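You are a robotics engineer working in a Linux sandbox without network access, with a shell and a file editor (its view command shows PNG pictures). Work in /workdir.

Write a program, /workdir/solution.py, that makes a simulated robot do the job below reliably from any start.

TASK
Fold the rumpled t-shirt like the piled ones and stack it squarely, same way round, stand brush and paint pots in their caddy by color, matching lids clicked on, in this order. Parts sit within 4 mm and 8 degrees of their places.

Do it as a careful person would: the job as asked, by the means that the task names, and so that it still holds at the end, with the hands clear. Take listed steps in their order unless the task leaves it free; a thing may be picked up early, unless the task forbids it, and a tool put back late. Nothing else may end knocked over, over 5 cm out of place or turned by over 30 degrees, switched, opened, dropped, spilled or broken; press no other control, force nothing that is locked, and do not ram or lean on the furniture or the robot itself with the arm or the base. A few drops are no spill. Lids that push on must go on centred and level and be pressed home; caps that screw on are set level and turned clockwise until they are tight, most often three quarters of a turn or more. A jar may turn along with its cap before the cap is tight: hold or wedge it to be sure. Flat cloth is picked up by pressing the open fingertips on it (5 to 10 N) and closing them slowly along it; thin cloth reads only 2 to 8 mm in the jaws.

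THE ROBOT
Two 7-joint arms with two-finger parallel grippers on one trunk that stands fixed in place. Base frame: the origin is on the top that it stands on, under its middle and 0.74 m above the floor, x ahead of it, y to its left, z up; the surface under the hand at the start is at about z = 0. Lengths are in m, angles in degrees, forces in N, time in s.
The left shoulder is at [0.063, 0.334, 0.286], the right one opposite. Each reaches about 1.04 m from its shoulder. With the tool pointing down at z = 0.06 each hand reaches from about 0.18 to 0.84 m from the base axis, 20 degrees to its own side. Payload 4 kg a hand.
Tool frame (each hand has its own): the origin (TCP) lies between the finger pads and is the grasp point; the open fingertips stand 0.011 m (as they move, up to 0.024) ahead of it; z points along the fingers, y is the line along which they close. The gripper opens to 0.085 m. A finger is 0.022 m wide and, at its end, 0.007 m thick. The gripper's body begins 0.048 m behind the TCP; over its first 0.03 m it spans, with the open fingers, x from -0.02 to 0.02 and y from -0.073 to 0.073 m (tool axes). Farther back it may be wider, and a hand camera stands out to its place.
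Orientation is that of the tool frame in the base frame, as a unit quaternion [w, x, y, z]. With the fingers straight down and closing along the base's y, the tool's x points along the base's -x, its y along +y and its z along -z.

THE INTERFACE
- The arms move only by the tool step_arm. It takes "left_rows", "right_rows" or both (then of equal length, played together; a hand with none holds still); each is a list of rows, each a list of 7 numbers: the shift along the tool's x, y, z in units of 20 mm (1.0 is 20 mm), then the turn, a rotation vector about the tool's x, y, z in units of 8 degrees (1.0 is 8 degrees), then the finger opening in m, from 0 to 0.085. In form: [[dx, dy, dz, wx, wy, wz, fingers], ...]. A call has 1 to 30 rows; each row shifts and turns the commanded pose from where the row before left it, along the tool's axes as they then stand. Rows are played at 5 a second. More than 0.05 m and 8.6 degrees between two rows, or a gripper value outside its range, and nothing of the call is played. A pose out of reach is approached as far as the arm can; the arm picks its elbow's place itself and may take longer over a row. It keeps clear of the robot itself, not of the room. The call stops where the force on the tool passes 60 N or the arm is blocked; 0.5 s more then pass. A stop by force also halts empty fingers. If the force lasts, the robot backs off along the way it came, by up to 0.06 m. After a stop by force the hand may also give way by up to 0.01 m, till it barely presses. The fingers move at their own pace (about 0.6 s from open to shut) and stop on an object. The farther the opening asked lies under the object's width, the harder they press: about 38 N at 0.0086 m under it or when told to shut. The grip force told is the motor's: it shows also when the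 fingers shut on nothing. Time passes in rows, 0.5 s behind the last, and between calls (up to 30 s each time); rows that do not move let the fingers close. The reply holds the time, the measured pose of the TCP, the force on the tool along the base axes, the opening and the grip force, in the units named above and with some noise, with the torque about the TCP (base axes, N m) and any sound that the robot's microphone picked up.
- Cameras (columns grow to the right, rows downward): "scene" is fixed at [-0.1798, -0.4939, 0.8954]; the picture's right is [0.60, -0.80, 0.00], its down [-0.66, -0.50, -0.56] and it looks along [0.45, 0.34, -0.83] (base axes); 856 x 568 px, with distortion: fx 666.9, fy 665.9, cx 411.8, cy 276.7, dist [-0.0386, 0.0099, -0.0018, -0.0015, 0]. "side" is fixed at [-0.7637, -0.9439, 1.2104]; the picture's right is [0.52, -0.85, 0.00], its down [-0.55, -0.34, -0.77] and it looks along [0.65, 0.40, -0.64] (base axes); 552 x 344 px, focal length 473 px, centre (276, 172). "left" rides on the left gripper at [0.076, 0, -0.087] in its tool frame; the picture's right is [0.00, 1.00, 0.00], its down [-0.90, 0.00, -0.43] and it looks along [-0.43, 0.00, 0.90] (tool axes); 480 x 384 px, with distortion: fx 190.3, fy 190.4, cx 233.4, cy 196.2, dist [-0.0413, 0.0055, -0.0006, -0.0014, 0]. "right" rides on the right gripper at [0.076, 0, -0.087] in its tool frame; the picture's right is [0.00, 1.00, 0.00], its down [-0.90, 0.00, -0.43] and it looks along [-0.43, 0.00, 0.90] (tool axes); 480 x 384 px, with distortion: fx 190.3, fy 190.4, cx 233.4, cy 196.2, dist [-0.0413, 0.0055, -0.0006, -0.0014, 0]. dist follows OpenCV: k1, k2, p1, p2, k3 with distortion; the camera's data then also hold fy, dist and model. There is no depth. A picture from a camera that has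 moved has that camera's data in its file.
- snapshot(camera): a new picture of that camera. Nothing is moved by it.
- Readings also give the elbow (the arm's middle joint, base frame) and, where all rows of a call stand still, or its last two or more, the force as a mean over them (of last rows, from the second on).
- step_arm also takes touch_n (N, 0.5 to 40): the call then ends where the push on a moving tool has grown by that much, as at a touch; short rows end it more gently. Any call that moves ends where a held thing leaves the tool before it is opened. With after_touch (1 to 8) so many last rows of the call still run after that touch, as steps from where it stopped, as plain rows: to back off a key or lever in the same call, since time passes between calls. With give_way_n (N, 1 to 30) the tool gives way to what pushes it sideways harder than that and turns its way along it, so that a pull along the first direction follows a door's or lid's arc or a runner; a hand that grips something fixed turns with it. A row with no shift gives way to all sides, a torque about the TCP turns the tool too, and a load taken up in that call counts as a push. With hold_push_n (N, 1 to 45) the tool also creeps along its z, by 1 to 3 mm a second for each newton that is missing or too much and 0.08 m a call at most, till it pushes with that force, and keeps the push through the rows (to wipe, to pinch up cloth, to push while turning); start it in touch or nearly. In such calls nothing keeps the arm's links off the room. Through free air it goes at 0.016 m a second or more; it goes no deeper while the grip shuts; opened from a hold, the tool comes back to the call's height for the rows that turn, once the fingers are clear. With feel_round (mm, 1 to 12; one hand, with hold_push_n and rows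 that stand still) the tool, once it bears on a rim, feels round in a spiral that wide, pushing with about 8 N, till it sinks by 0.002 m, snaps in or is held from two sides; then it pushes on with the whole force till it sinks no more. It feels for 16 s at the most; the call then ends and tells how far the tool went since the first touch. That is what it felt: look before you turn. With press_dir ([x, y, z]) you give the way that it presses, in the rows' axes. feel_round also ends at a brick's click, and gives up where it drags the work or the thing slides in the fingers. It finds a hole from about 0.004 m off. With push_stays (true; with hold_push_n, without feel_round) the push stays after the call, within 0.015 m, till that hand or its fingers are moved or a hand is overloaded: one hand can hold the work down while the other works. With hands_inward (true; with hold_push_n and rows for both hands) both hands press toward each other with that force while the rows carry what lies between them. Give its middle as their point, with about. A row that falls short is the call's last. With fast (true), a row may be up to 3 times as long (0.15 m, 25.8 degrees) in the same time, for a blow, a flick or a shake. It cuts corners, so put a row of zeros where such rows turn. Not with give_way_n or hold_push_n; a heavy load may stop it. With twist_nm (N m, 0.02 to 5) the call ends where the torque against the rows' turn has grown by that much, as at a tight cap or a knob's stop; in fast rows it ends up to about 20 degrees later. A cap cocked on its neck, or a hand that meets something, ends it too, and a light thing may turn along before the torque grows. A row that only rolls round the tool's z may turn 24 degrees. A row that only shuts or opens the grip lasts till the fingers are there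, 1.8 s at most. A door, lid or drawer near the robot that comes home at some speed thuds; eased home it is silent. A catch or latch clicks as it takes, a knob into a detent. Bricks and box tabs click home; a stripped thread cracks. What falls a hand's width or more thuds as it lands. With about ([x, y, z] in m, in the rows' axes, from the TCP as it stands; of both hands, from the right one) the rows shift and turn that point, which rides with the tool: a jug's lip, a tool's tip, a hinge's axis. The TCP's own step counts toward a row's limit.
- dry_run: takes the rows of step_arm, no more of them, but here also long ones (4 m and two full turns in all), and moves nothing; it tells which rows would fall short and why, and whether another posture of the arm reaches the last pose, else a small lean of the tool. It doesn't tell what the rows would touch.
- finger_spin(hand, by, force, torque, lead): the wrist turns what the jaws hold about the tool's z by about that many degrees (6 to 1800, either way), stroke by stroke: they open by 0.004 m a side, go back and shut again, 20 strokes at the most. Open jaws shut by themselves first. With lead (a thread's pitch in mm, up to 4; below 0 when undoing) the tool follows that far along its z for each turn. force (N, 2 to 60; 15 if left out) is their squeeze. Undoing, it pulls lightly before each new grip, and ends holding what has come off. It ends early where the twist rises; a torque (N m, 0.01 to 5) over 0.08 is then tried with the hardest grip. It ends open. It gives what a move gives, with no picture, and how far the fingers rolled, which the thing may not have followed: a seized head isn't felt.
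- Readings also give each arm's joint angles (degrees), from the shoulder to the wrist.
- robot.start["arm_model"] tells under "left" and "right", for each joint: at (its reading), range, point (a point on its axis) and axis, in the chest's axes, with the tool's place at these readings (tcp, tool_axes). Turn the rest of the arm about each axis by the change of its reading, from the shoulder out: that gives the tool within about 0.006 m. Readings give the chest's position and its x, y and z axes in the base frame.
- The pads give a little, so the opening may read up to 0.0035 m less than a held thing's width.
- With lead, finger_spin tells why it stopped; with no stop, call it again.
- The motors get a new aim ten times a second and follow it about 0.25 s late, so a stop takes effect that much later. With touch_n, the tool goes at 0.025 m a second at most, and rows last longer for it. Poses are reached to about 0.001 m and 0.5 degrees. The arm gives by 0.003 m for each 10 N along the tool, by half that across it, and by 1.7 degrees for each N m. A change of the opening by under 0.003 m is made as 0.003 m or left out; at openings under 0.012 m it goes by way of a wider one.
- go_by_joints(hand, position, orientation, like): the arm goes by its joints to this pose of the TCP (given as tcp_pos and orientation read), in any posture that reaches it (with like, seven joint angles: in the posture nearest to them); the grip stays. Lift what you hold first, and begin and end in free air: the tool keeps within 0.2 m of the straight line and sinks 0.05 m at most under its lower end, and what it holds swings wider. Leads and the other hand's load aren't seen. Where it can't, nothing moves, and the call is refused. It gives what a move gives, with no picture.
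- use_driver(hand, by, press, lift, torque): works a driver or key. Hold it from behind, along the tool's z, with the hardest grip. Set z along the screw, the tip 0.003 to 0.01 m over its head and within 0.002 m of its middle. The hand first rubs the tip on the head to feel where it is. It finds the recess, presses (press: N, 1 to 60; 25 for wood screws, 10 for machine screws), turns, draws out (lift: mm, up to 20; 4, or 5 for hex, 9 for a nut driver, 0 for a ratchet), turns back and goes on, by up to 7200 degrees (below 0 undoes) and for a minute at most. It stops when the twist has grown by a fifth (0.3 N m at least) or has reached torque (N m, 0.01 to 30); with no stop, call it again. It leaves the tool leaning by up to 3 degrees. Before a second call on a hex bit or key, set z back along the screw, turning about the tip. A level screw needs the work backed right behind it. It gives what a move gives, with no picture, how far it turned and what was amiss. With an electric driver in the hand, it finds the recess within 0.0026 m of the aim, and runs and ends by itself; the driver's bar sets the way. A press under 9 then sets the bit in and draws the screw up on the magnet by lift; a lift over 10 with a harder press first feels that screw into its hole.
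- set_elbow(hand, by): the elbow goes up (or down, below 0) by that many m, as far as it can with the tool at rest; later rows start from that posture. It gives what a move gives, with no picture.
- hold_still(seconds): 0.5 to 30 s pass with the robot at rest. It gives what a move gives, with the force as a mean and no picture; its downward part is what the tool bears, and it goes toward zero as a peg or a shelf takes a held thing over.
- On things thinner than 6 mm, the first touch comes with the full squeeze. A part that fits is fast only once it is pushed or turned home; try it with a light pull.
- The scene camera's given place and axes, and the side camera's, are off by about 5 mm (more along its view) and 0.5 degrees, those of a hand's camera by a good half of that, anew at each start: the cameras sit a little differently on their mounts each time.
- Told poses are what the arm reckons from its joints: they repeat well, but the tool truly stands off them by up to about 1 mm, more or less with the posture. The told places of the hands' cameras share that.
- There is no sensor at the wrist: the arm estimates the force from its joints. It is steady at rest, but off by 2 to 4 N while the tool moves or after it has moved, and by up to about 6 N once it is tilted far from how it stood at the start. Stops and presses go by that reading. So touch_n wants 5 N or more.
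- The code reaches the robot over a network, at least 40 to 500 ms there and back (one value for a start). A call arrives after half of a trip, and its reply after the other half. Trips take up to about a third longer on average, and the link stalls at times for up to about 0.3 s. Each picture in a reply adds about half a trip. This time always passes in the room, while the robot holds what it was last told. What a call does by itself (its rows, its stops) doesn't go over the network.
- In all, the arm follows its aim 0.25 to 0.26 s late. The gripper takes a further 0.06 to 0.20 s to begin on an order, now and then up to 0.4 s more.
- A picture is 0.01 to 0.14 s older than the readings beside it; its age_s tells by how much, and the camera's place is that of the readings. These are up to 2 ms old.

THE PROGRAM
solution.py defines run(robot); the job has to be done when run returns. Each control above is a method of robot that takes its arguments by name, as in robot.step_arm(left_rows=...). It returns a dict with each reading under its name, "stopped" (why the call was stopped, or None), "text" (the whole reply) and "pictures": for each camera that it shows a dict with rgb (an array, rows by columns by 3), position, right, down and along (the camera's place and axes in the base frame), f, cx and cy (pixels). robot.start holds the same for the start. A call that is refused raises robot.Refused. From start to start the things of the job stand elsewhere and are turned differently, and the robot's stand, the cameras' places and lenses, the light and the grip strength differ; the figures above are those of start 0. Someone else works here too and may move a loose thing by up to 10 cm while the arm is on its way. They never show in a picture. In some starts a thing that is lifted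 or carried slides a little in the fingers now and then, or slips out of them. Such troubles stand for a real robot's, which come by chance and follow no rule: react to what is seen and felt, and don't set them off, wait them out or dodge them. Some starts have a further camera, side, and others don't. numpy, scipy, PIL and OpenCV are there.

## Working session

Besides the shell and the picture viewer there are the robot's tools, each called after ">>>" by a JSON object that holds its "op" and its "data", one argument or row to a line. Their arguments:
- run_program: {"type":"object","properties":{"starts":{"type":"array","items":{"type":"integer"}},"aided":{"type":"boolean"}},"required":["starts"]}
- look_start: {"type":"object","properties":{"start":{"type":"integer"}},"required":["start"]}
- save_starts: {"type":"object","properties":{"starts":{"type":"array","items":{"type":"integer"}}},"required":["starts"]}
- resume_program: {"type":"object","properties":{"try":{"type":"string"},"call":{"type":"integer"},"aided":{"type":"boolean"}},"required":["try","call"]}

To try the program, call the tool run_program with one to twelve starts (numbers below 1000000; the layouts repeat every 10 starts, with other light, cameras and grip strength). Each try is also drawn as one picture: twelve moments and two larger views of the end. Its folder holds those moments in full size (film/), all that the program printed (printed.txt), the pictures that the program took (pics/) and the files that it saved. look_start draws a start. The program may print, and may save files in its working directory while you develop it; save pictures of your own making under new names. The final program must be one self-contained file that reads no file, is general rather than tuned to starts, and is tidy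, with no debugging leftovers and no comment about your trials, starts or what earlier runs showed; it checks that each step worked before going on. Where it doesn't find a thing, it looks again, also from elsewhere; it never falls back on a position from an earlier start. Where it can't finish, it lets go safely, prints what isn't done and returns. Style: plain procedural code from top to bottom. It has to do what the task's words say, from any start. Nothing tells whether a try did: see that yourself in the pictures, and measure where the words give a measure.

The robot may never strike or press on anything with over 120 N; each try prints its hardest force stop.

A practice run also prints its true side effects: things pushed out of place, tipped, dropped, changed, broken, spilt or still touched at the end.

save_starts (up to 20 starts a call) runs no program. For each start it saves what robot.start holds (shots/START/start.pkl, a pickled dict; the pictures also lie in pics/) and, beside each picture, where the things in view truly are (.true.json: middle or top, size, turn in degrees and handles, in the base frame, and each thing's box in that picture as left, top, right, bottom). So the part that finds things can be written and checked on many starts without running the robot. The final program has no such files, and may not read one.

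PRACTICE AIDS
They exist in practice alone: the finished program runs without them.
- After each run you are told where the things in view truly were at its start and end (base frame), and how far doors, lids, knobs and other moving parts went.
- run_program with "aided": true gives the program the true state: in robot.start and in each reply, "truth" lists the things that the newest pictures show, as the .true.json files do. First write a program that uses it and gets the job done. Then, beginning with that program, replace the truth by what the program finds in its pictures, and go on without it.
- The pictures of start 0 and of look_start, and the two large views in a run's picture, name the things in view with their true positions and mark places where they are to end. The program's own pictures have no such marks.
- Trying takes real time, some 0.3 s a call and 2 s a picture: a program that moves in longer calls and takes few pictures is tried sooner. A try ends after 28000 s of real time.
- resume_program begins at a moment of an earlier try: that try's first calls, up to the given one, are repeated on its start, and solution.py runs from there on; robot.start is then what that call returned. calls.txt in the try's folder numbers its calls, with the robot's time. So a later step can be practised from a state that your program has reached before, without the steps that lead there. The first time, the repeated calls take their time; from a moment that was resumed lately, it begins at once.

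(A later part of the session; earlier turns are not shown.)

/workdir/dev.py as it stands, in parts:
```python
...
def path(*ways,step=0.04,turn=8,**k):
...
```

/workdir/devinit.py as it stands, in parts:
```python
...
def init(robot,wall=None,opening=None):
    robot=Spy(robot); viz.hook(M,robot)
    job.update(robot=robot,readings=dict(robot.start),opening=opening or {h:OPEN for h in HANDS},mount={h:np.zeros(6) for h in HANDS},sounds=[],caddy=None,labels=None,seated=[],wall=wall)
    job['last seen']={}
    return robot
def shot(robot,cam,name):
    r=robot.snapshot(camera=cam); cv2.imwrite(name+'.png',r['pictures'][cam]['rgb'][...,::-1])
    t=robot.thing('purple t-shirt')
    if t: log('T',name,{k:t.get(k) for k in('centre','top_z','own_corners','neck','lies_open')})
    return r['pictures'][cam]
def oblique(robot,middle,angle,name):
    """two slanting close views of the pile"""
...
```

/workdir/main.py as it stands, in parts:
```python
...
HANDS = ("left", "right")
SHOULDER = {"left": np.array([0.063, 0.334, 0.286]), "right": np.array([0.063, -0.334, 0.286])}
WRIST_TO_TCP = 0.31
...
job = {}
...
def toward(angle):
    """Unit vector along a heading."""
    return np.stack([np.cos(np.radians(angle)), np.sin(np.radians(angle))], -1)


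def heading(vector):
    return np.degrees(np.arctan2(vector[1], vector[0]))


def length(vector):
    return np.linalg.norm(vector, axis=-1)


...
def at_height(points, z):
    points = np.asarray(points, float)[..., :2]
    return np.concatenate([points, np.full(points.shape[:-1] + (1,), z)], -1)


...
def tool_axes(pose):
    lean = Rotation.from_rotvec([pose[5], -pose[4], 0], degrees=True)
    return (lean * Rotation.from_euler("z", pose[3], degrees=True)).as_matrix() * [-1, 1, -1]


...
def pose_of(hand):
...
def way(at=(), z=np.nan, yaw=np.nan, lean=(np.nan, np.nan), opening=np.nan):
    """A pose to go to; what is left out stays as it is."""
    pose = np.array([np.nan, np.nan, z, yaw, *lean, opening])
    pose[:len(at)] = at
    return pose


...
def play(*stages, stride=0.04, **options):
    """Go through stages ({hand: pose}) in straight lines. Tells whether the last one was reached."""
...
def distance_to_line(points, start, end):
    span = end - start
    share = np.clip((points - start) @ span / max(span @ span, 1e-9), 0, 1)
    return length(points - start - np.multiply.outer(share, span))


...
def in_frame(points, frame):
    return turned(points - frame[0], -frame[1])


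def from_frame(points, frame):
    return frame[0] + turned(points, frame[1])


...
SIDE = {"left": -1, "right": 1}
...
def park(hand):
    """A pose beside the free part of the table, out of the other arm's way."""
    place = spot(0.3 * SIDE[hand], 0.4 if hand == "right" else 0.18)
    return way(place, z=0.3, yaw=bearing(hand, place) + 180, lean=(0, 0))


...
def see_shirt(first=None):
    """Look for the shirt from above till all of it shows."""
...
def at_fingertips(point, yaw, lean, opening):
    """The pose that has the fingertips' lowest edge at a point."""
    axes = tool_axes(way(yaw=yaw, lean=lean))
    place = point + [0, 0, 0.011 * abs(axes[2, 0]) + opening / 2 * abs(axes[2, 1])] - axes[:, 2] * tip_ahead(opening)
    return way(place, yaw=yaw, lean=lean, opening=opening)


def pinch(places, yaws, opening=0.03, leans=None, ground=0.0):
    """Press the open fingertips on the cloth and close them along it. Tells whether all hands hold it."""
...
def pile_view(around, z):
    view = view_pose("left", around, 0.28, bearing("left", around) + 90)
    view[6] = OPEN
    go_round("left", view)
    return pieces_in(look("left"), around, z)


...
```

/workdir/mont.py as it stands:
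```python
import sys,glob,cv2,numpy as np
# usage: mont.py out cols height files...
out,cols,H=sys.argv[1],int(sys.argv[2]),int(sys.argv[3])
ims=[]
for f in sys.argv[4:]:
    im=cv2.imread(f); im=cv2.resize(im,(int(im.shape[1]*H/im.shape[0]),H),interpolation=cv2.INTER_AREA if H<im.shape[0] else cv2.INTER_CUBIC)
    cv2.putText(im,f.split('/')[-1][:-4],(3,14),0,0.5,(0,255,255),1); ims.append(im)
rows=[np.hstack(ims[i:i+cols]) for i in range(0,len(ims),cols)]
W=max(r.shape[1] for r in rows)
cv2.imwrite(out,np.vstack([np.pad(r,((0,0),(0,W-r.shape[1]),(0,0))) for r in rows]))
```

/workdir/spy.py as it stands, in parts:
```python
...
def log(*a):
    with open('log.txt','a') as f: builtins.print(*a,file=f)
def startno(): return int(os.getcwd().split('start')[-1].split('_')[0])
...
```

View /workdir/v/a.png

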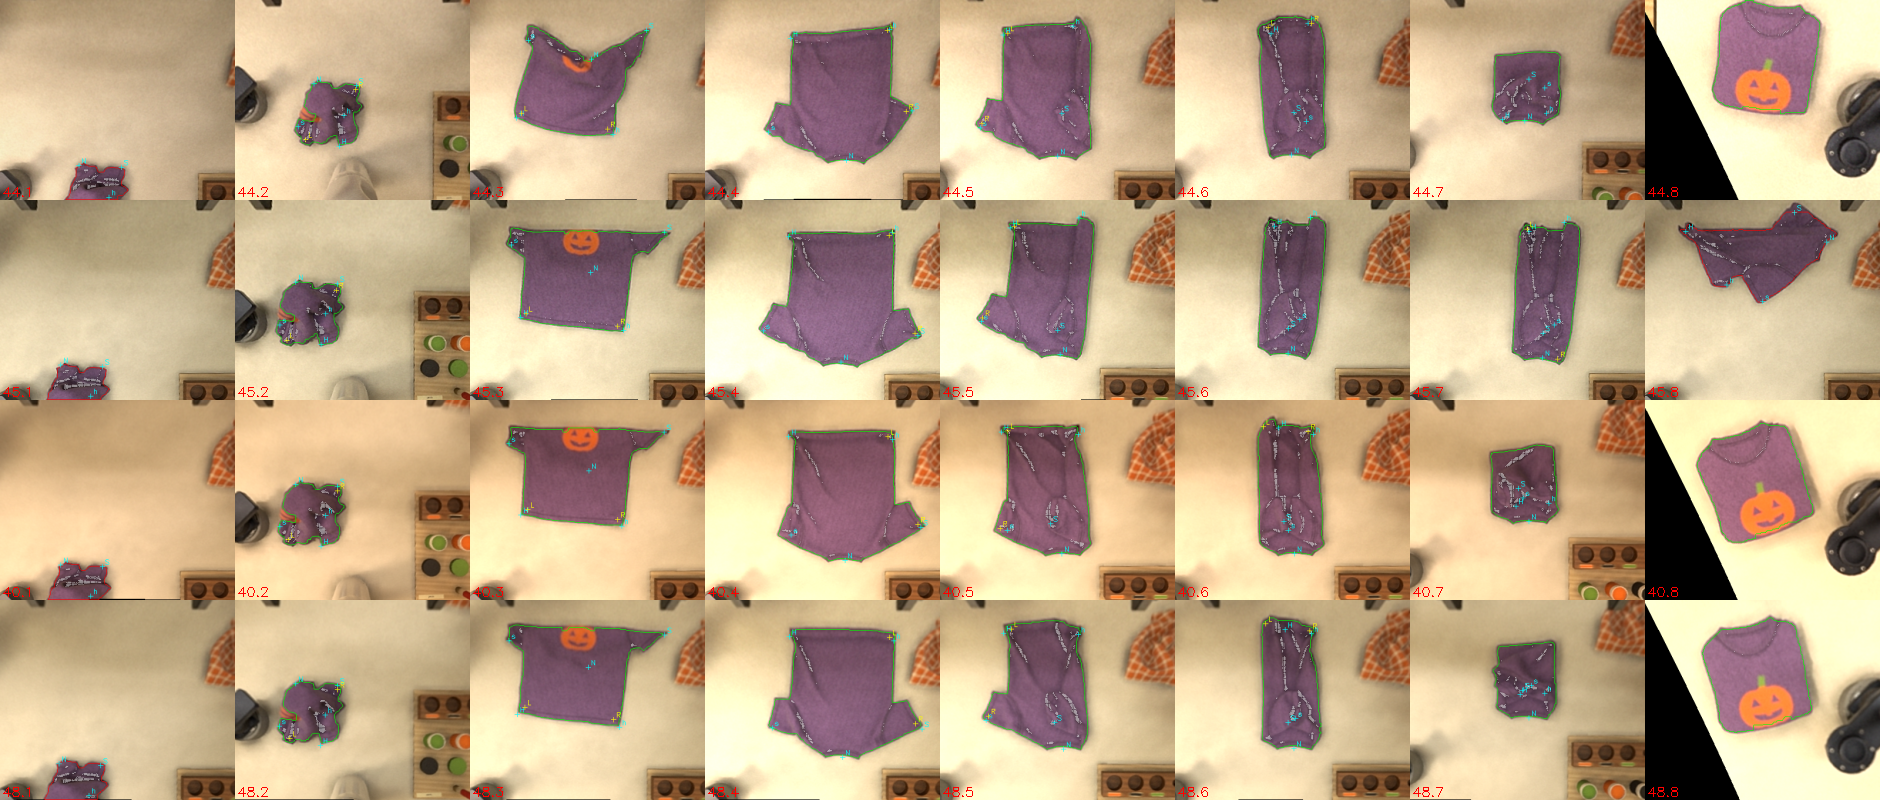

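View /workdir/v/b.png

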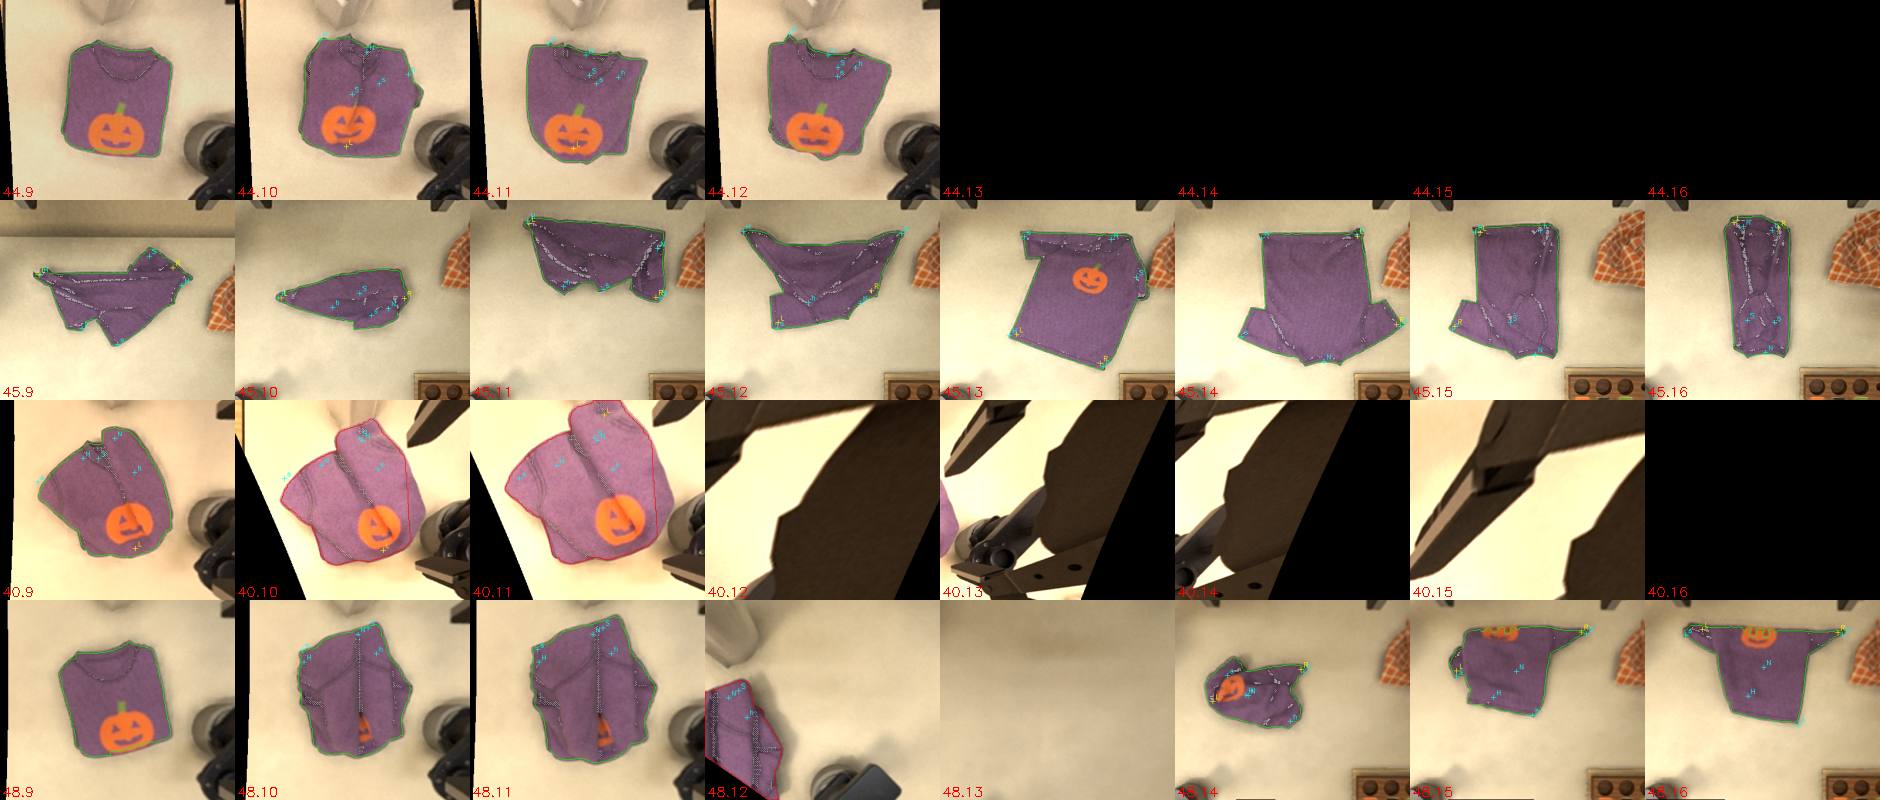

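```bash
cd /workdir; head -60 runs/027_start40/log.txt | cut -c1-250; head -50 runs/027_start40/calls.txt | cut -c1-100
```

```text
#1 t=4.0 rt=3  l[0.3797, 0.0002, 0.3299] F[0.1, 0.0, -0.5] o=0.0852/0.0 q3=29 ev=0.23  
#2 snap left
WALL_IN <pic> -> (0.5740, 45)
#3 t=10.1 rt=9  l[0.3937, -0.0023, 0.4] F[0.0, -0.4, 1.6] o=0.0852/0.1 q3=11 ev=0.26 r[0.5333, -0.2871, 0.3003] F[-1.5, -0.9, 1.3] o=0.0852/0.1 q3=-3 ev=-0.07  
#4 snap left
MAP 1
TRUTH {'centre': [0.14, -0.099, 0.032], 'top_z': 0.115, 'lies_open': 0.22}
#5 t=12.5 rt=13  l[0.2379, -0.1574, 0.4003] F[-0.1, 1.5, 0.3] o=0.0852/0.2 q3=8 ev=0.18 r[0.5332, -0.2866, 0.3] F[-1.7, -0.8, 0.1] o=0.0852/0.0 q3=-3 ev=-0.07  
#6 snap left
MAP 2
TRUTH {'centre': [0.14, -0.099, 0.032], 'top_z': 0.115, 'lies_open': 0.22}
HEM_OF <(3682, 2)> -> (0.5218, 297.0000, ([ 0.1676 -0.0166], [ 0.0371 -0.0813]))
#7 t=17.6 rt=19  l[0.0431, -0.1046, 0.0369] F[-1.2, 0.5, 0.1] o=0.03/0.0 q3=26 ev=0.03 r[0.2312, -0.105, 0.0378] F[-0.6, -0.7, 0.9] o=0.0304/0.0 q3=-6 ev=0.02  
#8 t=24.2 rt=68  l[0.0429, -0.1057, 0.0266] F[0.4, 0.5, 7.5] o=0.004/9.5 q3=25 ev=0.02 r[0.2327, -0.1026, 0.0261] F[-1.5, 0.0, 7.6] o=0.0036/26.2 q3=-5 ev=0.03  
PINCH {'left': array([ 0.0424, -0.1043]), 'right': array([ 0.2317, -0.1047])} ({'left': np.float64(179.89217020597712), 'right': np.float64(179.89217020597715)},) True
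#9 t=27.8 rt=102  l[0.3321, 0.0709, 0.4181] F[0.2, 0.4, 0.6] o=0.0036/9.7 q3=40 ev=0.25 r[0.4662, -0.065, 0.4158] F[-1.0, -0.7, -1.0] o=0.0032/26.3 q3=1 ev=-0.02  
#10 t=32.9 rt=135 {'touch_n': 5} l[0.2541, 0.1483, 0.4204] F[1.7, 0.6, -0.6] o=0.0036/9.8 q3=31 ev=0.32 r[0.5437, -0.1429, 0.4214] F[-1.3, 0.3, -0.8] o=0.0032/26.0 q3=2 ev=-0.00  
#11 t=38.1 rt=178  l[0.3789, 0.2763, 0.0317] F[0.4, -1.5, 0.9] o=0.0036/9.3 q3=19 ev=0.37 r[0.6723, -0.015, 0.0329] F[-0.3, 1.4, -0.8] o=0.0032/25.7 q3=3 ev=0.18  
#12 t=41.0 rt=196  l[0.3789, 0.2764, 0.1204] F[0.8, 2.1, 2.5] o=0.0348/0.1 q3=32 ev=0.31 r[0.6709, -0.0147, 0.1185] F[-0.4, -0.2, -1.1] o=0.0352/0.1 q3=3 ev=0.16  
#13 t=44.1 rt=200  l[0.3947, -0.0017, 0.4009] F[0.6, 0.6, 1.2] o=0.0852/0.1 q3=12 ev=0.26 r[0.5333, -0.2875, 0.3001] F[0.1, 0.8, 0.8] o=0.0352/0.1 q3=-10 ev=-0.08  
#14 snap left
MAP 3
TRUTH {'centre': [0.459, 0.093, 0.006], 'top_z': 0.029, 'lies_open': 0.69}
HEM_OF <(12447, 2)> -> (0.9664, 39.0000, ([0.2476 0.1028], [ 0.4163 -0.1084]))
FRAME_OF <(12447, 2)> 39.0000 ([0.2476 0.1028], [ 0.4163 -0.1084]) -> ([ 0.3319 -0.0028], 15.5361)
#15 t=48.7 rt=213  l[0.2648, 0.1009, 0.0381] F[0.4, 0.0, 0.2] o=0.0304/0.1 q3=12 ev=0.24 r[0.4199, -0.092, 0.0384] F[0.1, 0.5, -1.4] o=0.0304/0.1 q3=-0 ev=0.07  
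#16 t=52.0 rt=242  l[0.265, 0.0996, 0.0263] F[-1.3, 0.1, 9.1] o=0.0036/25.9 q3=10 ev=0.24 r[0.4206, -0.0903, 0.0269] F[-0.6, -0.6, 7.7] o=0.004/25.8 q3=-0 ev=0.08  
PINCH {'left': array([0.2644, 0.1003]), 'right': array([ 0.4187, -0.0916])} ({'left': np.float64(128.82004875759733), 'right': np.float64(128.82004875759733)},) True
#17 t=55.1 rt=291  l[0.3489, 0.0534, 0.4157] F[-0.6, -0.9, -1.7] o=0.0036/25.5 q3=30 ev=0.25 r[0.5177, -0.12, 0.4161] F[-1.2, -1.1, -2.0] o=0.0036/26.3 q3=0 ev=-0.01  
#18 t=59.8 rt=365  l[0.4742, 0.1795, 0.0312] F[-1.7, 1.3, 0.3] o=0.0036/25.9 q3=18 ev=0.34 r[0.6481, 0.0093, 0.033] F[0.2, -1.6, 1.5] o=0.0036/25.7 q3=1 ev=0.18  
#19 t=61.9 rt=378  l[0.4734, 0.1792, 0.1199] F[0.3, 2.0, 1.2] o=0.0356/0.0 q3=25 ev=0.31 r[0.648, 0.008, 0.1185] F[0.0, -0.9, -0.9] o=0.0356/0.1 q3=1 ev=0.16  
#20 t=65.2 rt=381  l[0.3962, -0.0016, 0.4007] F[0.8, -1.3, -0.9] o=0.0848/0.0 q3=4 ev=0.28 r[0.5324, -0.287, 0.3006] F[-0.4, -0.4, -1.1] o=0.0356/0.0 q3=-12 ev=-0.08  
#21 snap left
MAP 4
TRUTH {'centre': [0.449, -0.029, 0.005], 'top_z': 0.027, 'lies_open': 0.87}
HEM_OF <(16184, 2)> -> (0.9507, 225.0000, ([ 0.6613 -0.0009], [0.4676 0.1953]))
FRAME_OF <(16184, 2)> 225.0000 ([ 0.6613 -0.0009], [0.4676 0.1953]) -> ([0.5644 0.0972], -133.2158)
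#22 t=69.0 rt=388  l[0.6479, 0.002, 0.0386] F[0.9, -0.2, 0.4] o=0.0304/0.1 q3=6 ev=0.37 r[0.5349, -0.2265, 0.038] F[-1.0, -0.6, -2.2] o=0.0304/0.0 q3=-17 ev=0.02  
#23 t=75.7 rt=445  l[0.6477, -0.0009, 0.0285] F[1.2, -0.7, 5.6] o=0.004/25.7 q3=6 ev=0.37 r[0.5367, -0.2279, 0.027] F[0.8, -0.1, 5.4] o=0.004/4.6 q3=-16 ev=0.02  
PINCH {'left': array([0.6465, 0.0003]), 'right': array([ 0.5352, -0.2274])} ({'left': np.float64(46.78418907871466), 'right': np.float64(226.78418907871466)},) True
#24 t=78.8 rt=472  l[0.5899, 0.0528, 0.0338] F[-0.9, -0.8, 4.1] o=0.004/26.0 q3=5 ev=0.37 r[0.3701, -0.0716, 0.0337] F[-1.4, -1.4, 0.3] o=0.0036/3.6 q3=-15 ev=0.06  
#25 t=81.1 rt=487  l[0.5898, 0.053, 0.1187] F[0.1, 0.7, 0.8] o=0.0352/0.1 q3=6 ev=0.36 r[0.3699, -0.0723, 0.1201] F[-0.9, 0.1, -0.3] o=0.0356/0.1 q3=-21 ev=-0.00  
#26 t=83.9 rt=492  l[0.4238, -0.0508, 0.4011] F[-0.1, -0.2, -0.8] o=0.0852/0.0 q3=4 ev=0.27 r[0.5331, -0.287, 0.3007] F[-0.6, 0.1, -1.2] o=0.0356/0.1 q3=-8 ev=-0.08  
#27 snap left
MAP 5
TRUTH {'centre': [0.431, -0.01, 0.008], 'top_z': 0.035, 'lies_open': 0.63}
#28 t=87.9 rt=500  l[0.4664, 0.1831, 0.0382] F[0.8, -0.1, 0.1] o=0.0308/0.0 q3=6 ev=0.38 r[0.2619, 0.0108, 0.0385] F[-0.7, -0.2, -0.1] o=0.0304/0.0 q3=-17 ev=0.06  
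#29 t=90.9 rt=526  l[0.4685, 0.1831, 0.0279] F[0.0, 1.3, 7.5] o=0.004/25.8 q3=5 ev=0.38 r[0.266, 0.0109, 0.0278] F[1.0, -2.5, 9.6] o=0.0036/25.8 q3=-16 ev=0.07  
PINCH {'left': array([0.4667, 0.183 ]), 'right': array([0.2638, 0.0107])} ({'left': np.float64(46.78418907871466), 'right': np.float64(226.78418907871466)},) True
#30 t=94.0 rt=570  l[0.5264, 0.1256, 0.0347] F[-0.8, 1.4, 6.6] o=0.004/25.3 q3=7 ev=0.37 r[0.3676, -0.0877, 0.0337] F[-0.9, 0.3, 4.6] o=0.0036/26.6 q3=-18 ev=0.05  
#31 t=97.2 rt=598  l[0.5263, 0.1257, 0.1176] F[2.4, 0.1, 0.6] o=0.0352/0.1 q3=7 ev=0.36 r[0.3676, -0.088, 0.1179] F[-0.7, -1.4, -1.3] o=0.0356/0.0 q3=-24 ev=-0.01  
#32 t=100.5 rt=602  l[0.4251, -0.0511, 0.4] F[0.6, 0.6, 2.4] o=0.0852/0.1 q3=6 ev=0.27 r[0.5344, -0.2865, 0.2986] F[0.5, -1.0, -1.2] o=0.0356/0.1 q3=-12 ev=-0.08  
#33 snap left
MAP 6
TRUTH {'centre': [0.441, -0.02, 0.01], 'top_z': 0.038, 'lies_open': 0.5}
IS_OBLONG <pic> ([0.5644 0.0972], -133.2158) (0.3750, 0.1760) (0.0450, 0.0220) -> True
#34 t=104.6 rt=610  l[0.5115, 0.156, 0.0413] F[1.0, 1.4, 1.3] o=0.0296/0.1 q3=10 ev=0.37 r[0.5948, 0.0523, 0.0414] F[-1.2, -0.2, -0.2] o=0.0304/0.1 q3=-4 ev=0.17  
#35 t=106.9 rt=629  l[0.5114, 0.1527, 0.0286] F[-1.6, -2.2, 10.5] o=0.0024/26.2 q3=8 ev=0.38 r[0.5951, 0.0518, 0.0279] F[-2.1, -1.7, 4.9] o=0.0036/25.4 q3=-4 ev=0.18  
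PINCH {'left': array([0.515 , 0.1513]), 'right': array([0.5904, 0.0562])} ({'left': np.float64(136.78418907871466), 'right': np.float64(136.78418907871466)},) True
#36 t=110.0 rt=659  l[0.3143, -0.0532, 0.0422] F[1.2, -0.1, 0.0] o=0.002/25.6 q3=19 ev=0.16 r[0.4216, -0.1304, 0.0431] F[0.4, -0.2, -0.5] o=0.0032/25.8 q3=-9 ev=0.04  
1 4.0 s step_arm
2 4.2 s snapshot
3 10.1 s step_arm
4 10.3 s snapshot
5 12.5 s step_arm
6 12.7 s snapshot
7 17.6 s step_arm
8 24.2 s step_arm
9 27.8 s step_arm
10 32.9 s step_arm
11 38.1 s step_arm
12 41.0 s step_arm
13 44.1 s step_arm
14 44.3 s snapshot
15 48.7 s step_arm
16 52.0 s step_arm
17 55.1 s step_arm
18 59.8 s step_arm
19 61.9 s step_arm
20 65.2 s step_arm
21 65.4 s snapshot
22 69.0 s step_arm
23 75.7 s step_arm
24 78.8 s step_arm
25 81.1 s step_arm
26 83.9 s step_arm
27 84.1 s snapshot
28 87.9 s step_arm
29 90.9 s step_arm
30 94.0 s step_arm
31 97.2 s step_arm
32 100.5 s step_arm
33 100.7 s snapshot
34 104.6 s step_arm
35 106.9 s step_arm
36 110.0 s step_arm
37 112.6 s step_arm
38 115.7 s step_arm
39 115.9 s snapshot
40 120.1 s step_arm
41 120.3 s snapshot
42 124.7 s step_arm
43 126.5 s step_arm
44 128.6 s step_arm
45 132.3 s step_arm
46 138.8 s step_arm
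47 146.0 s step_arm
48 147.9 s step_arm
49 149.6 s step_arm
50 149.8 s snapshot
```

```bash
cd /workdir; cat > solution.py <<'E'
from devinit import *
def run(robot):
    n=startno()
    robot=init(robot,wall=({40:0.574,48:0.58}.get(n,0.574),45),opening={h:0 for h in HANDS})
    out=toward(45)
    now={h:pose_of(h) for h in HANDS}
    shot(robot,'left','a0')
    op,dz,by=(0.025,0,0.04) if n==40 else (0.03,-0.003,0.04)
    play(*[{h:way(opening=op) for h in HANDS}]*2)
    shot(robot,'left','a1')
    play({h:way(now[h][:2]+out*by,z=now[h][2]+dz) for h in HANDS},stride=0.01)
    shot(robot,'left','a2')
    play({h:way(z=0.12) for h in HANDS})
    shot(robot,'left','a3')
    see_shirt()
E
grep -n "WALL_IN\|^#18\|^#19" runs/027_start48/log.txt | head -4 | cut -c1-200
```

```text
3:WALL_IN <pic> -> (0.5760, 44)
30:#18 t=52.1 rt=292  l[0.4799, 0.1751, 0.0332] F[-1.4, 0.0, 1.6] o=0.0035/24.8 q3=17 ev=0.35 r[0.6503, -0.0023, 0.0326] F[-2.0, -0.2, 1.0] o=0.0032/24.4 q3=-6 ev=0.17  
31:#19 t=54.2 rt=307  l[0.4794, 0.1754, 0.12] F[0.2, -0.3, 0.5] o=0.0348/0.1 q3=22 ev=0.32 r[0.6497, -0.0027, 0.119] F[0.0, -0.2, -1.3] o=0.0351/0.1 q3=-6 ev=0.16  
292:#180 t=516.0 rt=2850  l[-0.1482, 0.0942, 0.0742] F[1.4, -1.0, 2.7] o=0.0041/25.2 q3=-22 ev=0.03  
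```

>>> {"op": "resume_program", "data": {
  "try": "027_start40",
  "call": 18,
  "aided": true
}}

```text
start 40: the program crashed; ended at 60 s after 0 calls; force stops 0; side effects: tee is still touched; picture: runs/028_start40/film.png
truly, at the start (base frame, m): purple t-shirt middle [0.14, -0.099, 0.032], its own corners (two of the hem, then the upper outer ends) [[0.094, -0.18, 0.004], [0.162, -0.13, 0.001], [0.242, -0.096, 0.003], [0.052, -0.063, 0.009]], the middle of its top edge [0.165, -0.012, 0.01], 22% lying open; orange paint pot middle [0.364, -0.435, 0.028], turned -45.0 degrees; black paint pot middle [0.415, -0.486, 0.028], turned -45.0 degrees; green paint pot middle [0.313, -0.384, 0.028], turned -45.0 degrees; stencil brush middle [0.272, -0.527, 0.042], turned -45.0 degrees; orange pot lid middle [0.37, -0.537, 0.012], turned -45.0 degrees; black pot lid middle [0.262, -0.429, 0.012], turned -45.0 degrees; green pot lid middle [0.316, -0.483, 0.012], turned -45.0 degrees; paint board middle [0.357, -0.442, 0.003], turned -45.0 degrees; paint caddy middle [0.428, -0.371, 0.018], turned -45.0 degrees
truly, at the end (base frame, m): purple t-shirt middle [0.449, -0.028, 0.005], its own corners (two of the hem, then the upper outer ends) [[0.46, 0.191, 0.006], [0.649, -0.013, 0.006], [0.536, -0.238, 0.004], [0.271, -0.003, 0.025]], the middle of its top edge [0.326, -0.155, 0.002], 86% lying open; orange paint pot middle [0.364, -0.435, 0.028], turned -45.0 degrees; black paint pot middle [0.415, -0.486, 0.028], turned -45.0 degrees; green paint pot middle [0.313, -0.384, 0.028], turned -45.0 degrees; stencil brush middle [0.272, -0.527, 0.042], turned -45.0 degrees; orange pot lid middle [0.37, -0.537, 0.012], turned -45.0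 degrees; black pot lid middle [0.262, -0.429, 0.012], turned -45.0 degrees; green pot lid middle [0.316, -0.483, 0.012], turned -45.0 degrees; orange napkin middle [0.737, -0.148, 0.014], its own corners [[0.801, -0.157, 0.001], [0.782, -0.065, 0.004], [0.633, -0.167, 0.001], [0.773, -0.258, 0.001]], 34% lying open; paint caddy middle [0.428, -0.371, 0.018], turned -45.0 degrees
Traceback (most recent call last):
  File "solution.py", line 1, in <module>
    from devinit import *
ModuleNotFoundError: No module named 'devinit'
```

```bash
cd /workdir; sed -i '1s/^/import sys; sys.path.insert(0,"\/workdir")\n/' solution.py; head -3 solution.py
```

```text
import sys; sys.path.insert(0,"/workdir")
from devinit import *
def run(robot):
```

>>> {"op": "resume_program", "data": {
  "try": "027_start40",
  "call": 18,
  "aided": true
}}

```text
start 40: the program ran to its end; ended at 69 s after 9 calls; force stops 0; side effects: none; picture: runs/029_start40/film.png
truly, at the start (base frame, m): purple t-shirt middle [0.14, -0.099, 0.032], its own corners (two of the hem, then the upper outer ends) [[0.094, -0.18, 0.004], [0.162, -0.13, 0.001], [0.242, -0.096, 0.003], [0.052, -0.063, 0.009]], the middle of its top edge [0.165, -0.012, 0.01], 22% lying open; orange paint pot middle [0.364, -0.435, 0.028], turned -45.0 degrees; black paint pot middle [0.415, -0.486, 0.028], turned -45.0 degrees; green paint pot middle [0.313, -0.384, 0.028], turned -45.0 degrees; stencil brush middle [0.272, -0.527, 0.042], turned -45.0 degrees; orange pot lid middle [0.37, -0.537, 0.012], turned -45.0 degrees; black pot lid middle [0.262, -0.429, 0.012], turned -45.0 degrees; green pot lid middle [0.316, -0.483, 0.012], turned -45.0 degrees; paint board middle [0.357, -0.442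, 0.003], turned -45.0 degrees; paint caddy middle [0.428, -0.371, 0.018], turned -45.0 degrees
truly, at the end (base frame, m): purple t-shirt middle [0.45, -0.027, 0.004], its own corners (two of the hem, then the upper outer ends) [[0.482, 0.211, 0.011], [0.663, 0.008, 0.02], [0.536, -0.238, 0.004], [0.271, -0.003, 0.025]], the middle of its top edge [0.326, -0.155, 0.002], 93% lying open; orange paint pot middle [0.364, -0.435, 0.028], turned -45.0 degrees; black paint pot middle [0.415, -0.486, 0.028], turned -45.0 degrees; green paint pot middle [0.313, -0.384, 0.028], turned -45.0 degrees; stencil brush middle [0.272, -0.527, 0.042], turned -45.0 degrees; orange pot lid middle [0.37, -0.537, 0.012], turned -45.0 degrees; black pot lid middle [0.262, -0.429, 0.012], turned -45.0 degrees; green pot lid middle [0.316, -0.483, 0.012], turned -45.0 degrees; paint caddy middle [0.428, -0.371, 0.018], turned -45.0 degrees; orange napkin middle [0.737, -0.148, 0.014], its own corners [[0.801, -0.157, 0.001], [0.782, -0.065, 0.004], [0.633, -0.167, 0.001], [0.773, -0.258, 0.001]], 34% lying open; paint board middle [0.357, -0.442, 0.003], turned -45.0 degrees
```

```bash
cd /workdir; R=runs/029_start40; python mont.py v/a.png 3 384 $R/a0.png $R/a1.png $R/a2.png $R/a3.png $R/m01.png runs/027_start40/m04.png
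```

```text
(no output)
```

View /workdir/v/a.png

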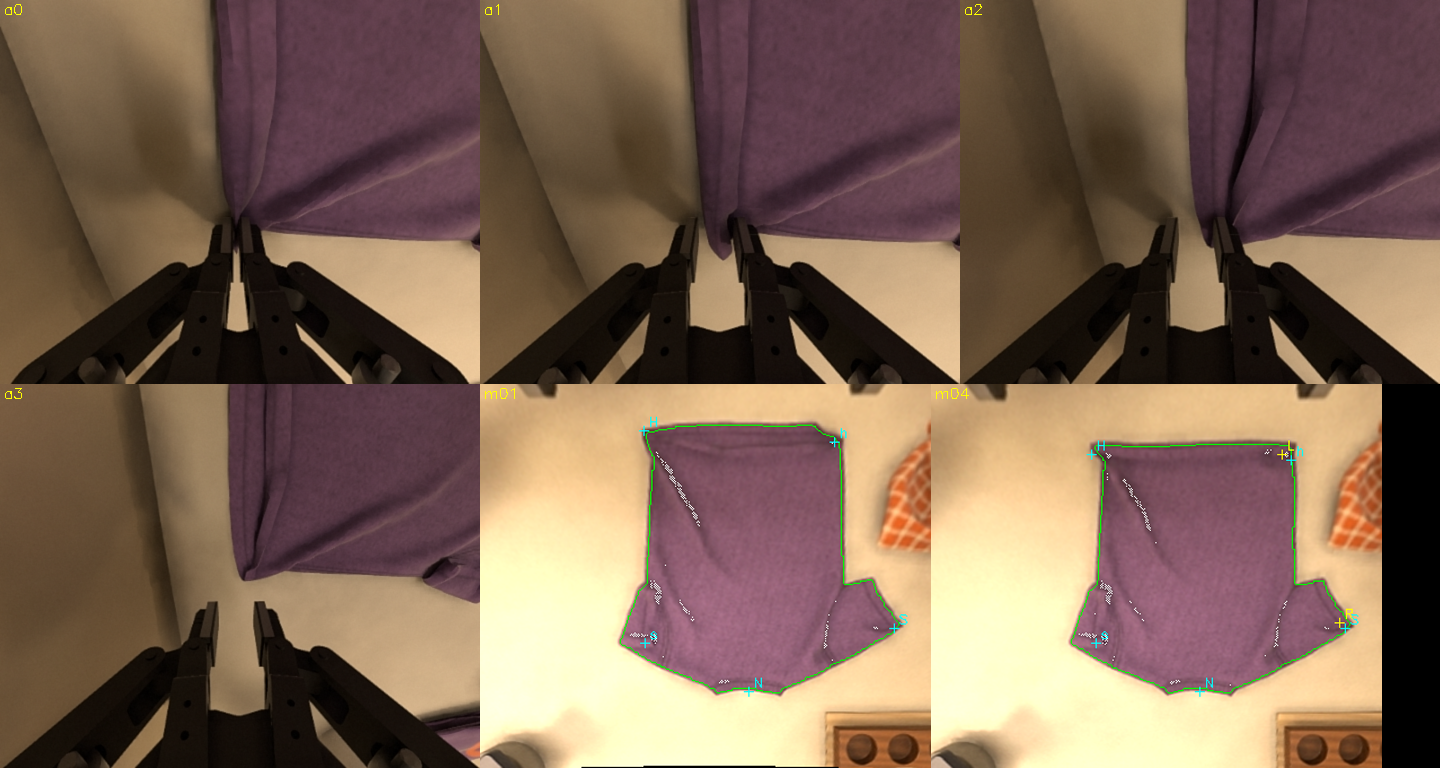

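```bash
cd /workdir; ls runs/022_start0 runs/023_start0 runs/024_start0 runs/025_start0 | tr '\n' ' '; python mont.py v/a.png 4 340 $(ls runs/022_start0/m*.png | tail -4) runs/023_start0/m01.png runs/027_start40/m06.png runs/027_start40/m07.png runs/025_start0/m01.png
```

```text
runs/022_start0: calls.txt film film.png log.txt m01.png m02.png m03.png m04.png m05.png m06.png m07.png m08.png m09.png m10.png m11.png m12.png m13.png m14.png pics printed.txt solution.py  runs/023_start0: calls.txt film film.png log.txt m01.png m02.png pics printed.txt side0.png solution.py  runs/024_start0: a1.png a2.png a3.png a4.png a5.png a6.png a7.png c3.png c4.png c5.png c6.png c7.png calls.txt film film.png log.txt m01.png m02.png pics printed.txt solution.py  runs/025_start0: a5.png a6.png a7.png c5.png c6.png c7.png calls.txt film film.png log.txt m01.png o.png pics printed.txt solution.py 
```

View /workdir/v/a.png

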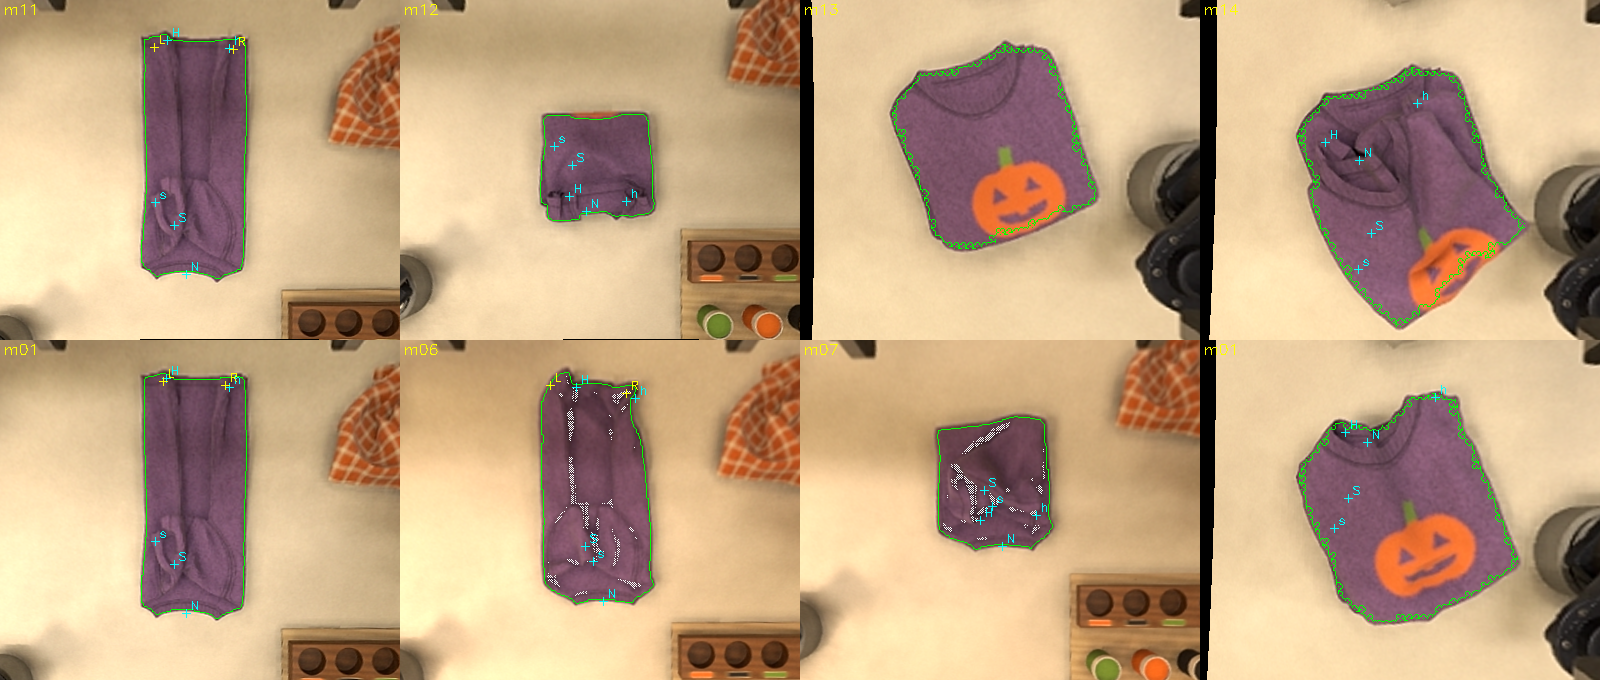

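```bash
cd /workdir; cat >> devinit.py <<'E'
def segd(a,b,c,d):
    t=np.linspace(0,1,25)[:,None]; P=a+(b-a)*t
    return min(distance_to_line(p,c,d) for p in P)
def segs(h):
    p=pose_of(h); ax=tool_axes(p); w=p[:3]-ax[:,2]*WRIST_TO_TCP; e=np.array(job['readings'][h+'_elbow']); cam=p[:3]+ax@[0.076,0,-0.1]
    return {'up':(SHOULDER[h],e,0.048),'fore':(e,w,0.046),'hand':(w,p[:3]-ax[:,2]*0.08,0.046),'cam':(cam-ax[:,1]*0.02,cam+ax[:,1]*0.02,0.025),'base':(SHOULDER[h]*[1,1,0],SHOULDER[h],0.048)}
def clearance(tag=''):
    S={h:segs(h) for h in HANDS}; m=(np.array([0,0,0.1]),np.array([-0.2,0,0.9]))
    mast=min((segd(a,b,*m)-r-0.014,h[0]+k) for h in HANDS for k,(a,b,r) in S[h].items())
    arms=min((segd(a,b,c,d)-r-s,k+'-'+l) for k,(a,b,r) in S['left'].items() for l,(c,d,s) in S['right'].items())
    e=job['readings']['left_elbow']
    log('CLEAR',tag,'mast %.3f %s'%mast,'arms %.3f %s'%arms,'elbow v %.3f'%((e[0]+e[1])*.7071),'qL',np.round(job['readings']['left_joint angles']),'qR',np.round(job['readings']['right_joint angles']))
E
cat > carry.py <<'E'
from devinit import *
def lean_for(tip,wrist):
    d=tip[:2]-wrist
    return toward(heading(d))*np.degrees(np.arcsin(min(length(d)/0.334,0.7)))
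def off_shoulder(w,r):
    d=w-SHOULDER['left'][:2]
    return SHOULDER['left'][:2]+d*max(1,r/length(d))
def both(middle,angle,z,span,twist=0,opening=0):
    st={}
    for h in HANDS:
        out=toward(angle-90)*SIDE[h]
        tip=at_height(middle+out*span/2,z)
        w=off_shoulder(tip[:2]+out*0.08,0.21 if h=='right' or z>0.15 else 0.245)
        if h=='right': w[0]=max(w[0],0.02); w[1]=max(w[1],min(0.1,0.1-(w[0]-0.05)*2))
        st[h]=at_fingertips(tip,angle-90+(360 if h=='right' else twist),lean_for(tip,w),opening)
    return st
E
cat > solution.py <<'E'
import sys; sys.path.insert(0,"/workdir")
from carry import *
def run(robot):
    robot=init(robot,wall=(0.576,45))
    frame=np.array([0.5667,0.1159]),-134.381
    pile=np.array([-0.1078,0.173]),64.72
    shirt=see_shirt(from_frame([0.28,0],frame))
    points=in_frame(shirt['points'],frame)
    edge = points[points[:, 0] < points[:, 0].min() + 0.04, 1]
    across = (edge.min() + edge.max()) / 2
    mid=from_frame([points[abs(points[:, 1] - across) < 0.07, 0].min() + 0.014, across], frame)
    angle=frame[1]+180; span=0.12
    places={h:mid+toward(angle-90)*SIDE[h]*span/2 for h in HANDS}
    tw=6
    ok=M.pinch(places,{'left':angle-90+tw,'right':angle+270},0.04,{h:-14*SIDE[h]*toward(angle-90) for h in HANDS})
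    clearance('pinch'); shot(robot,'right','a0')
    span=length((pose_of('left')[:3]+tool_axes(pose_of('left'))[:,2]*0.024-pose_of('right')[:3]-tool_axes(pose_of('right'))[:,2]*0.024)[:2])
    log('span',span); span+=0.004
    arc=[both(mid-toward(angle)*0.14*(1-l),angle,0.005+0.18*r,span,tw) for l,r in toward(np.arange(15,91,15))]
    play(*arc,both(mid-toward(angle)*0.14,angle,0.25,span,tw),stride=0.025); clearance('hang'); shot(robot,'scene','a1')
    play(both(np.array([0.13,0.07]),angle,0.25,span,tw),stride=0.025); clearance('gap'); shot(robot,'scene','a2')
    def at(along,z): return both(from_frame([along-0.084,0],pile),pile[1],z,span,tw)
    play(both(np.array([0.03,0.17]),(angle+pile[1])/2,0.25,span,tw),stride=0.025); clearance('gap2')
    play(at(0.21,0.25),stride=0.025); clearance('edge'); shot(robot,'scene','a3')
    play(*[at(a,z) for a,z in [(0.21,0.2),(0.17,0.19),(0.12,0.165)]],stride=0.018); clearance('mid'); shot(robot,'scene','a4')
    play(*[at(a,z) for a,z in [(0.08,0.12),(0.05,0.075),(0,0.065),(0,0.052)]],stride=0.018); clearance('end'); shot(robot,'scene','a5')
    play(*[{h:way(opening=0.035) for h in HANDS}]*2); shot(robot,'scene','a6')
    play({h:way(pose_of(h)[:3]-tool_axes(pose_of(h))[:,2]*0.08) for h in HANDS}); clearance('up')
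    play({'right':way((0.1,0.08),z=0.25,lean=(0,0))},{'right':park('right')}); shot(robot,'scene','a7')
    M.pile_view(pile[0],0.055)
    oblique(robot,*pile,'o')
E
```

```text
(no output)
```

>>> {"op": "resume_program", "data": {
  "try": "023_start0",
  "call": 82,
  "aided": true
}}

```text
start 0: the program ran to its end; ended at 315 s after 30 calls; force stops 0; side effects: none; picture: runs/030_start0/film.png
truly, at the start (base frame, m): purple t-shirt middle [0.14, -0.099, 0.032], its own corners (two of the hem, then the upper outer ends) [[0.094, -0.18, 0.004], [0.162, -0.13, 0.001], [0.242, -0.096, 0.003], [0.052, -0.063, 0.009]], the middle of its top edge [0.165, -0.012, 0.01], 22% lying open; orange paint pot middle [0.364, -0.435, 0.028], turned -45.0 degrees; black paint pot middle [0.415, -0.486, 0.028], turned -45.0 degrees; green paint pot middle [0.313, -0.384, 0.028], turned -45.0 degrees; stencil brush middle [0.272, -0.527, 0.042], turned -45.0 degrees; orange pot lid middle [0.37, -0.537, 0.012], turned -45.0 degrees; black pot lid middle [0.262, -0.429, 0.012], turned -45.0 degrees; green pot lid middle [0.316, -0.483, 0.012], turned -45.0 degrees; paint caddy middle [0.428, -0.371, 0.018], turned -45.0 degrees; paint board middle [0.357, -0.442, 0.003], turned -45.0 degrees; orange napkin middle [0.737, -0.148, 0.014], its own corners [[0.801, -0.157, 0.001], [0.782, -0.065, 0.004], [0.633, -0.167, 0.001], [0.773, -0.258, 0.001]], 34% lying open
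truly, at the end (base frame, m): purple t-shirt middle [-0.123, 0.155, 0.054], its own corners (two of the hem, then the upper outer ends) [[-0.144, 0.256, 0.049], [-0.034, 0.197, 0.045], [-0.136, 0.204, 0.063], [-0.181, 0.179, 0.051]], the middle of its top edge [-0.082, 0.251, 0.042], 30% lying open; orange paint pot middle [0.364, -0.435, 0.028], turned -45.0 degrees; black paint pot middle [0.415, -0.486, 0.028], turned -45.0 degrees; green paint pot middle [0.313, -0.384, 0.028], turned -45.0 degrees; stencil brush middle [0.272, -0.527, 0.042], turned -45.0 degrees; orange pot lid middle [0.37, -0.537, 0.012], turned -45.0 degrees; black pot lid middle [0.262, -0.429, 0.012], turned -45.0 degrees; green pot lid middle [0.316, -0.483, 0.012], turned -45.0 degrees; folded purple t-shirt middle [-0.109, 0.174, 0.03], turned -25.0 degrees; folded purple t-shirt middle [-0.114, 0.183, 0.01], turned -28.0 degrees; paint caddy middle [0.428, -0.371, 0.018], turned -45.0 degrees; orange napkin middle [0.737, -0.148, 0.014], its own corners [[0.801, -0.157, 0.001], [0.782, -0.065, 0.004], [0.633, -0.167, 0.001], [0.773, -0.258, 0.001]], 34% lying open; paint board middle [0.357, -0.442, 0.003], turned -45.0 degrees; red tape gun middle [-0.253, 0.499, 0.029], turned 55.0 degrees
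```

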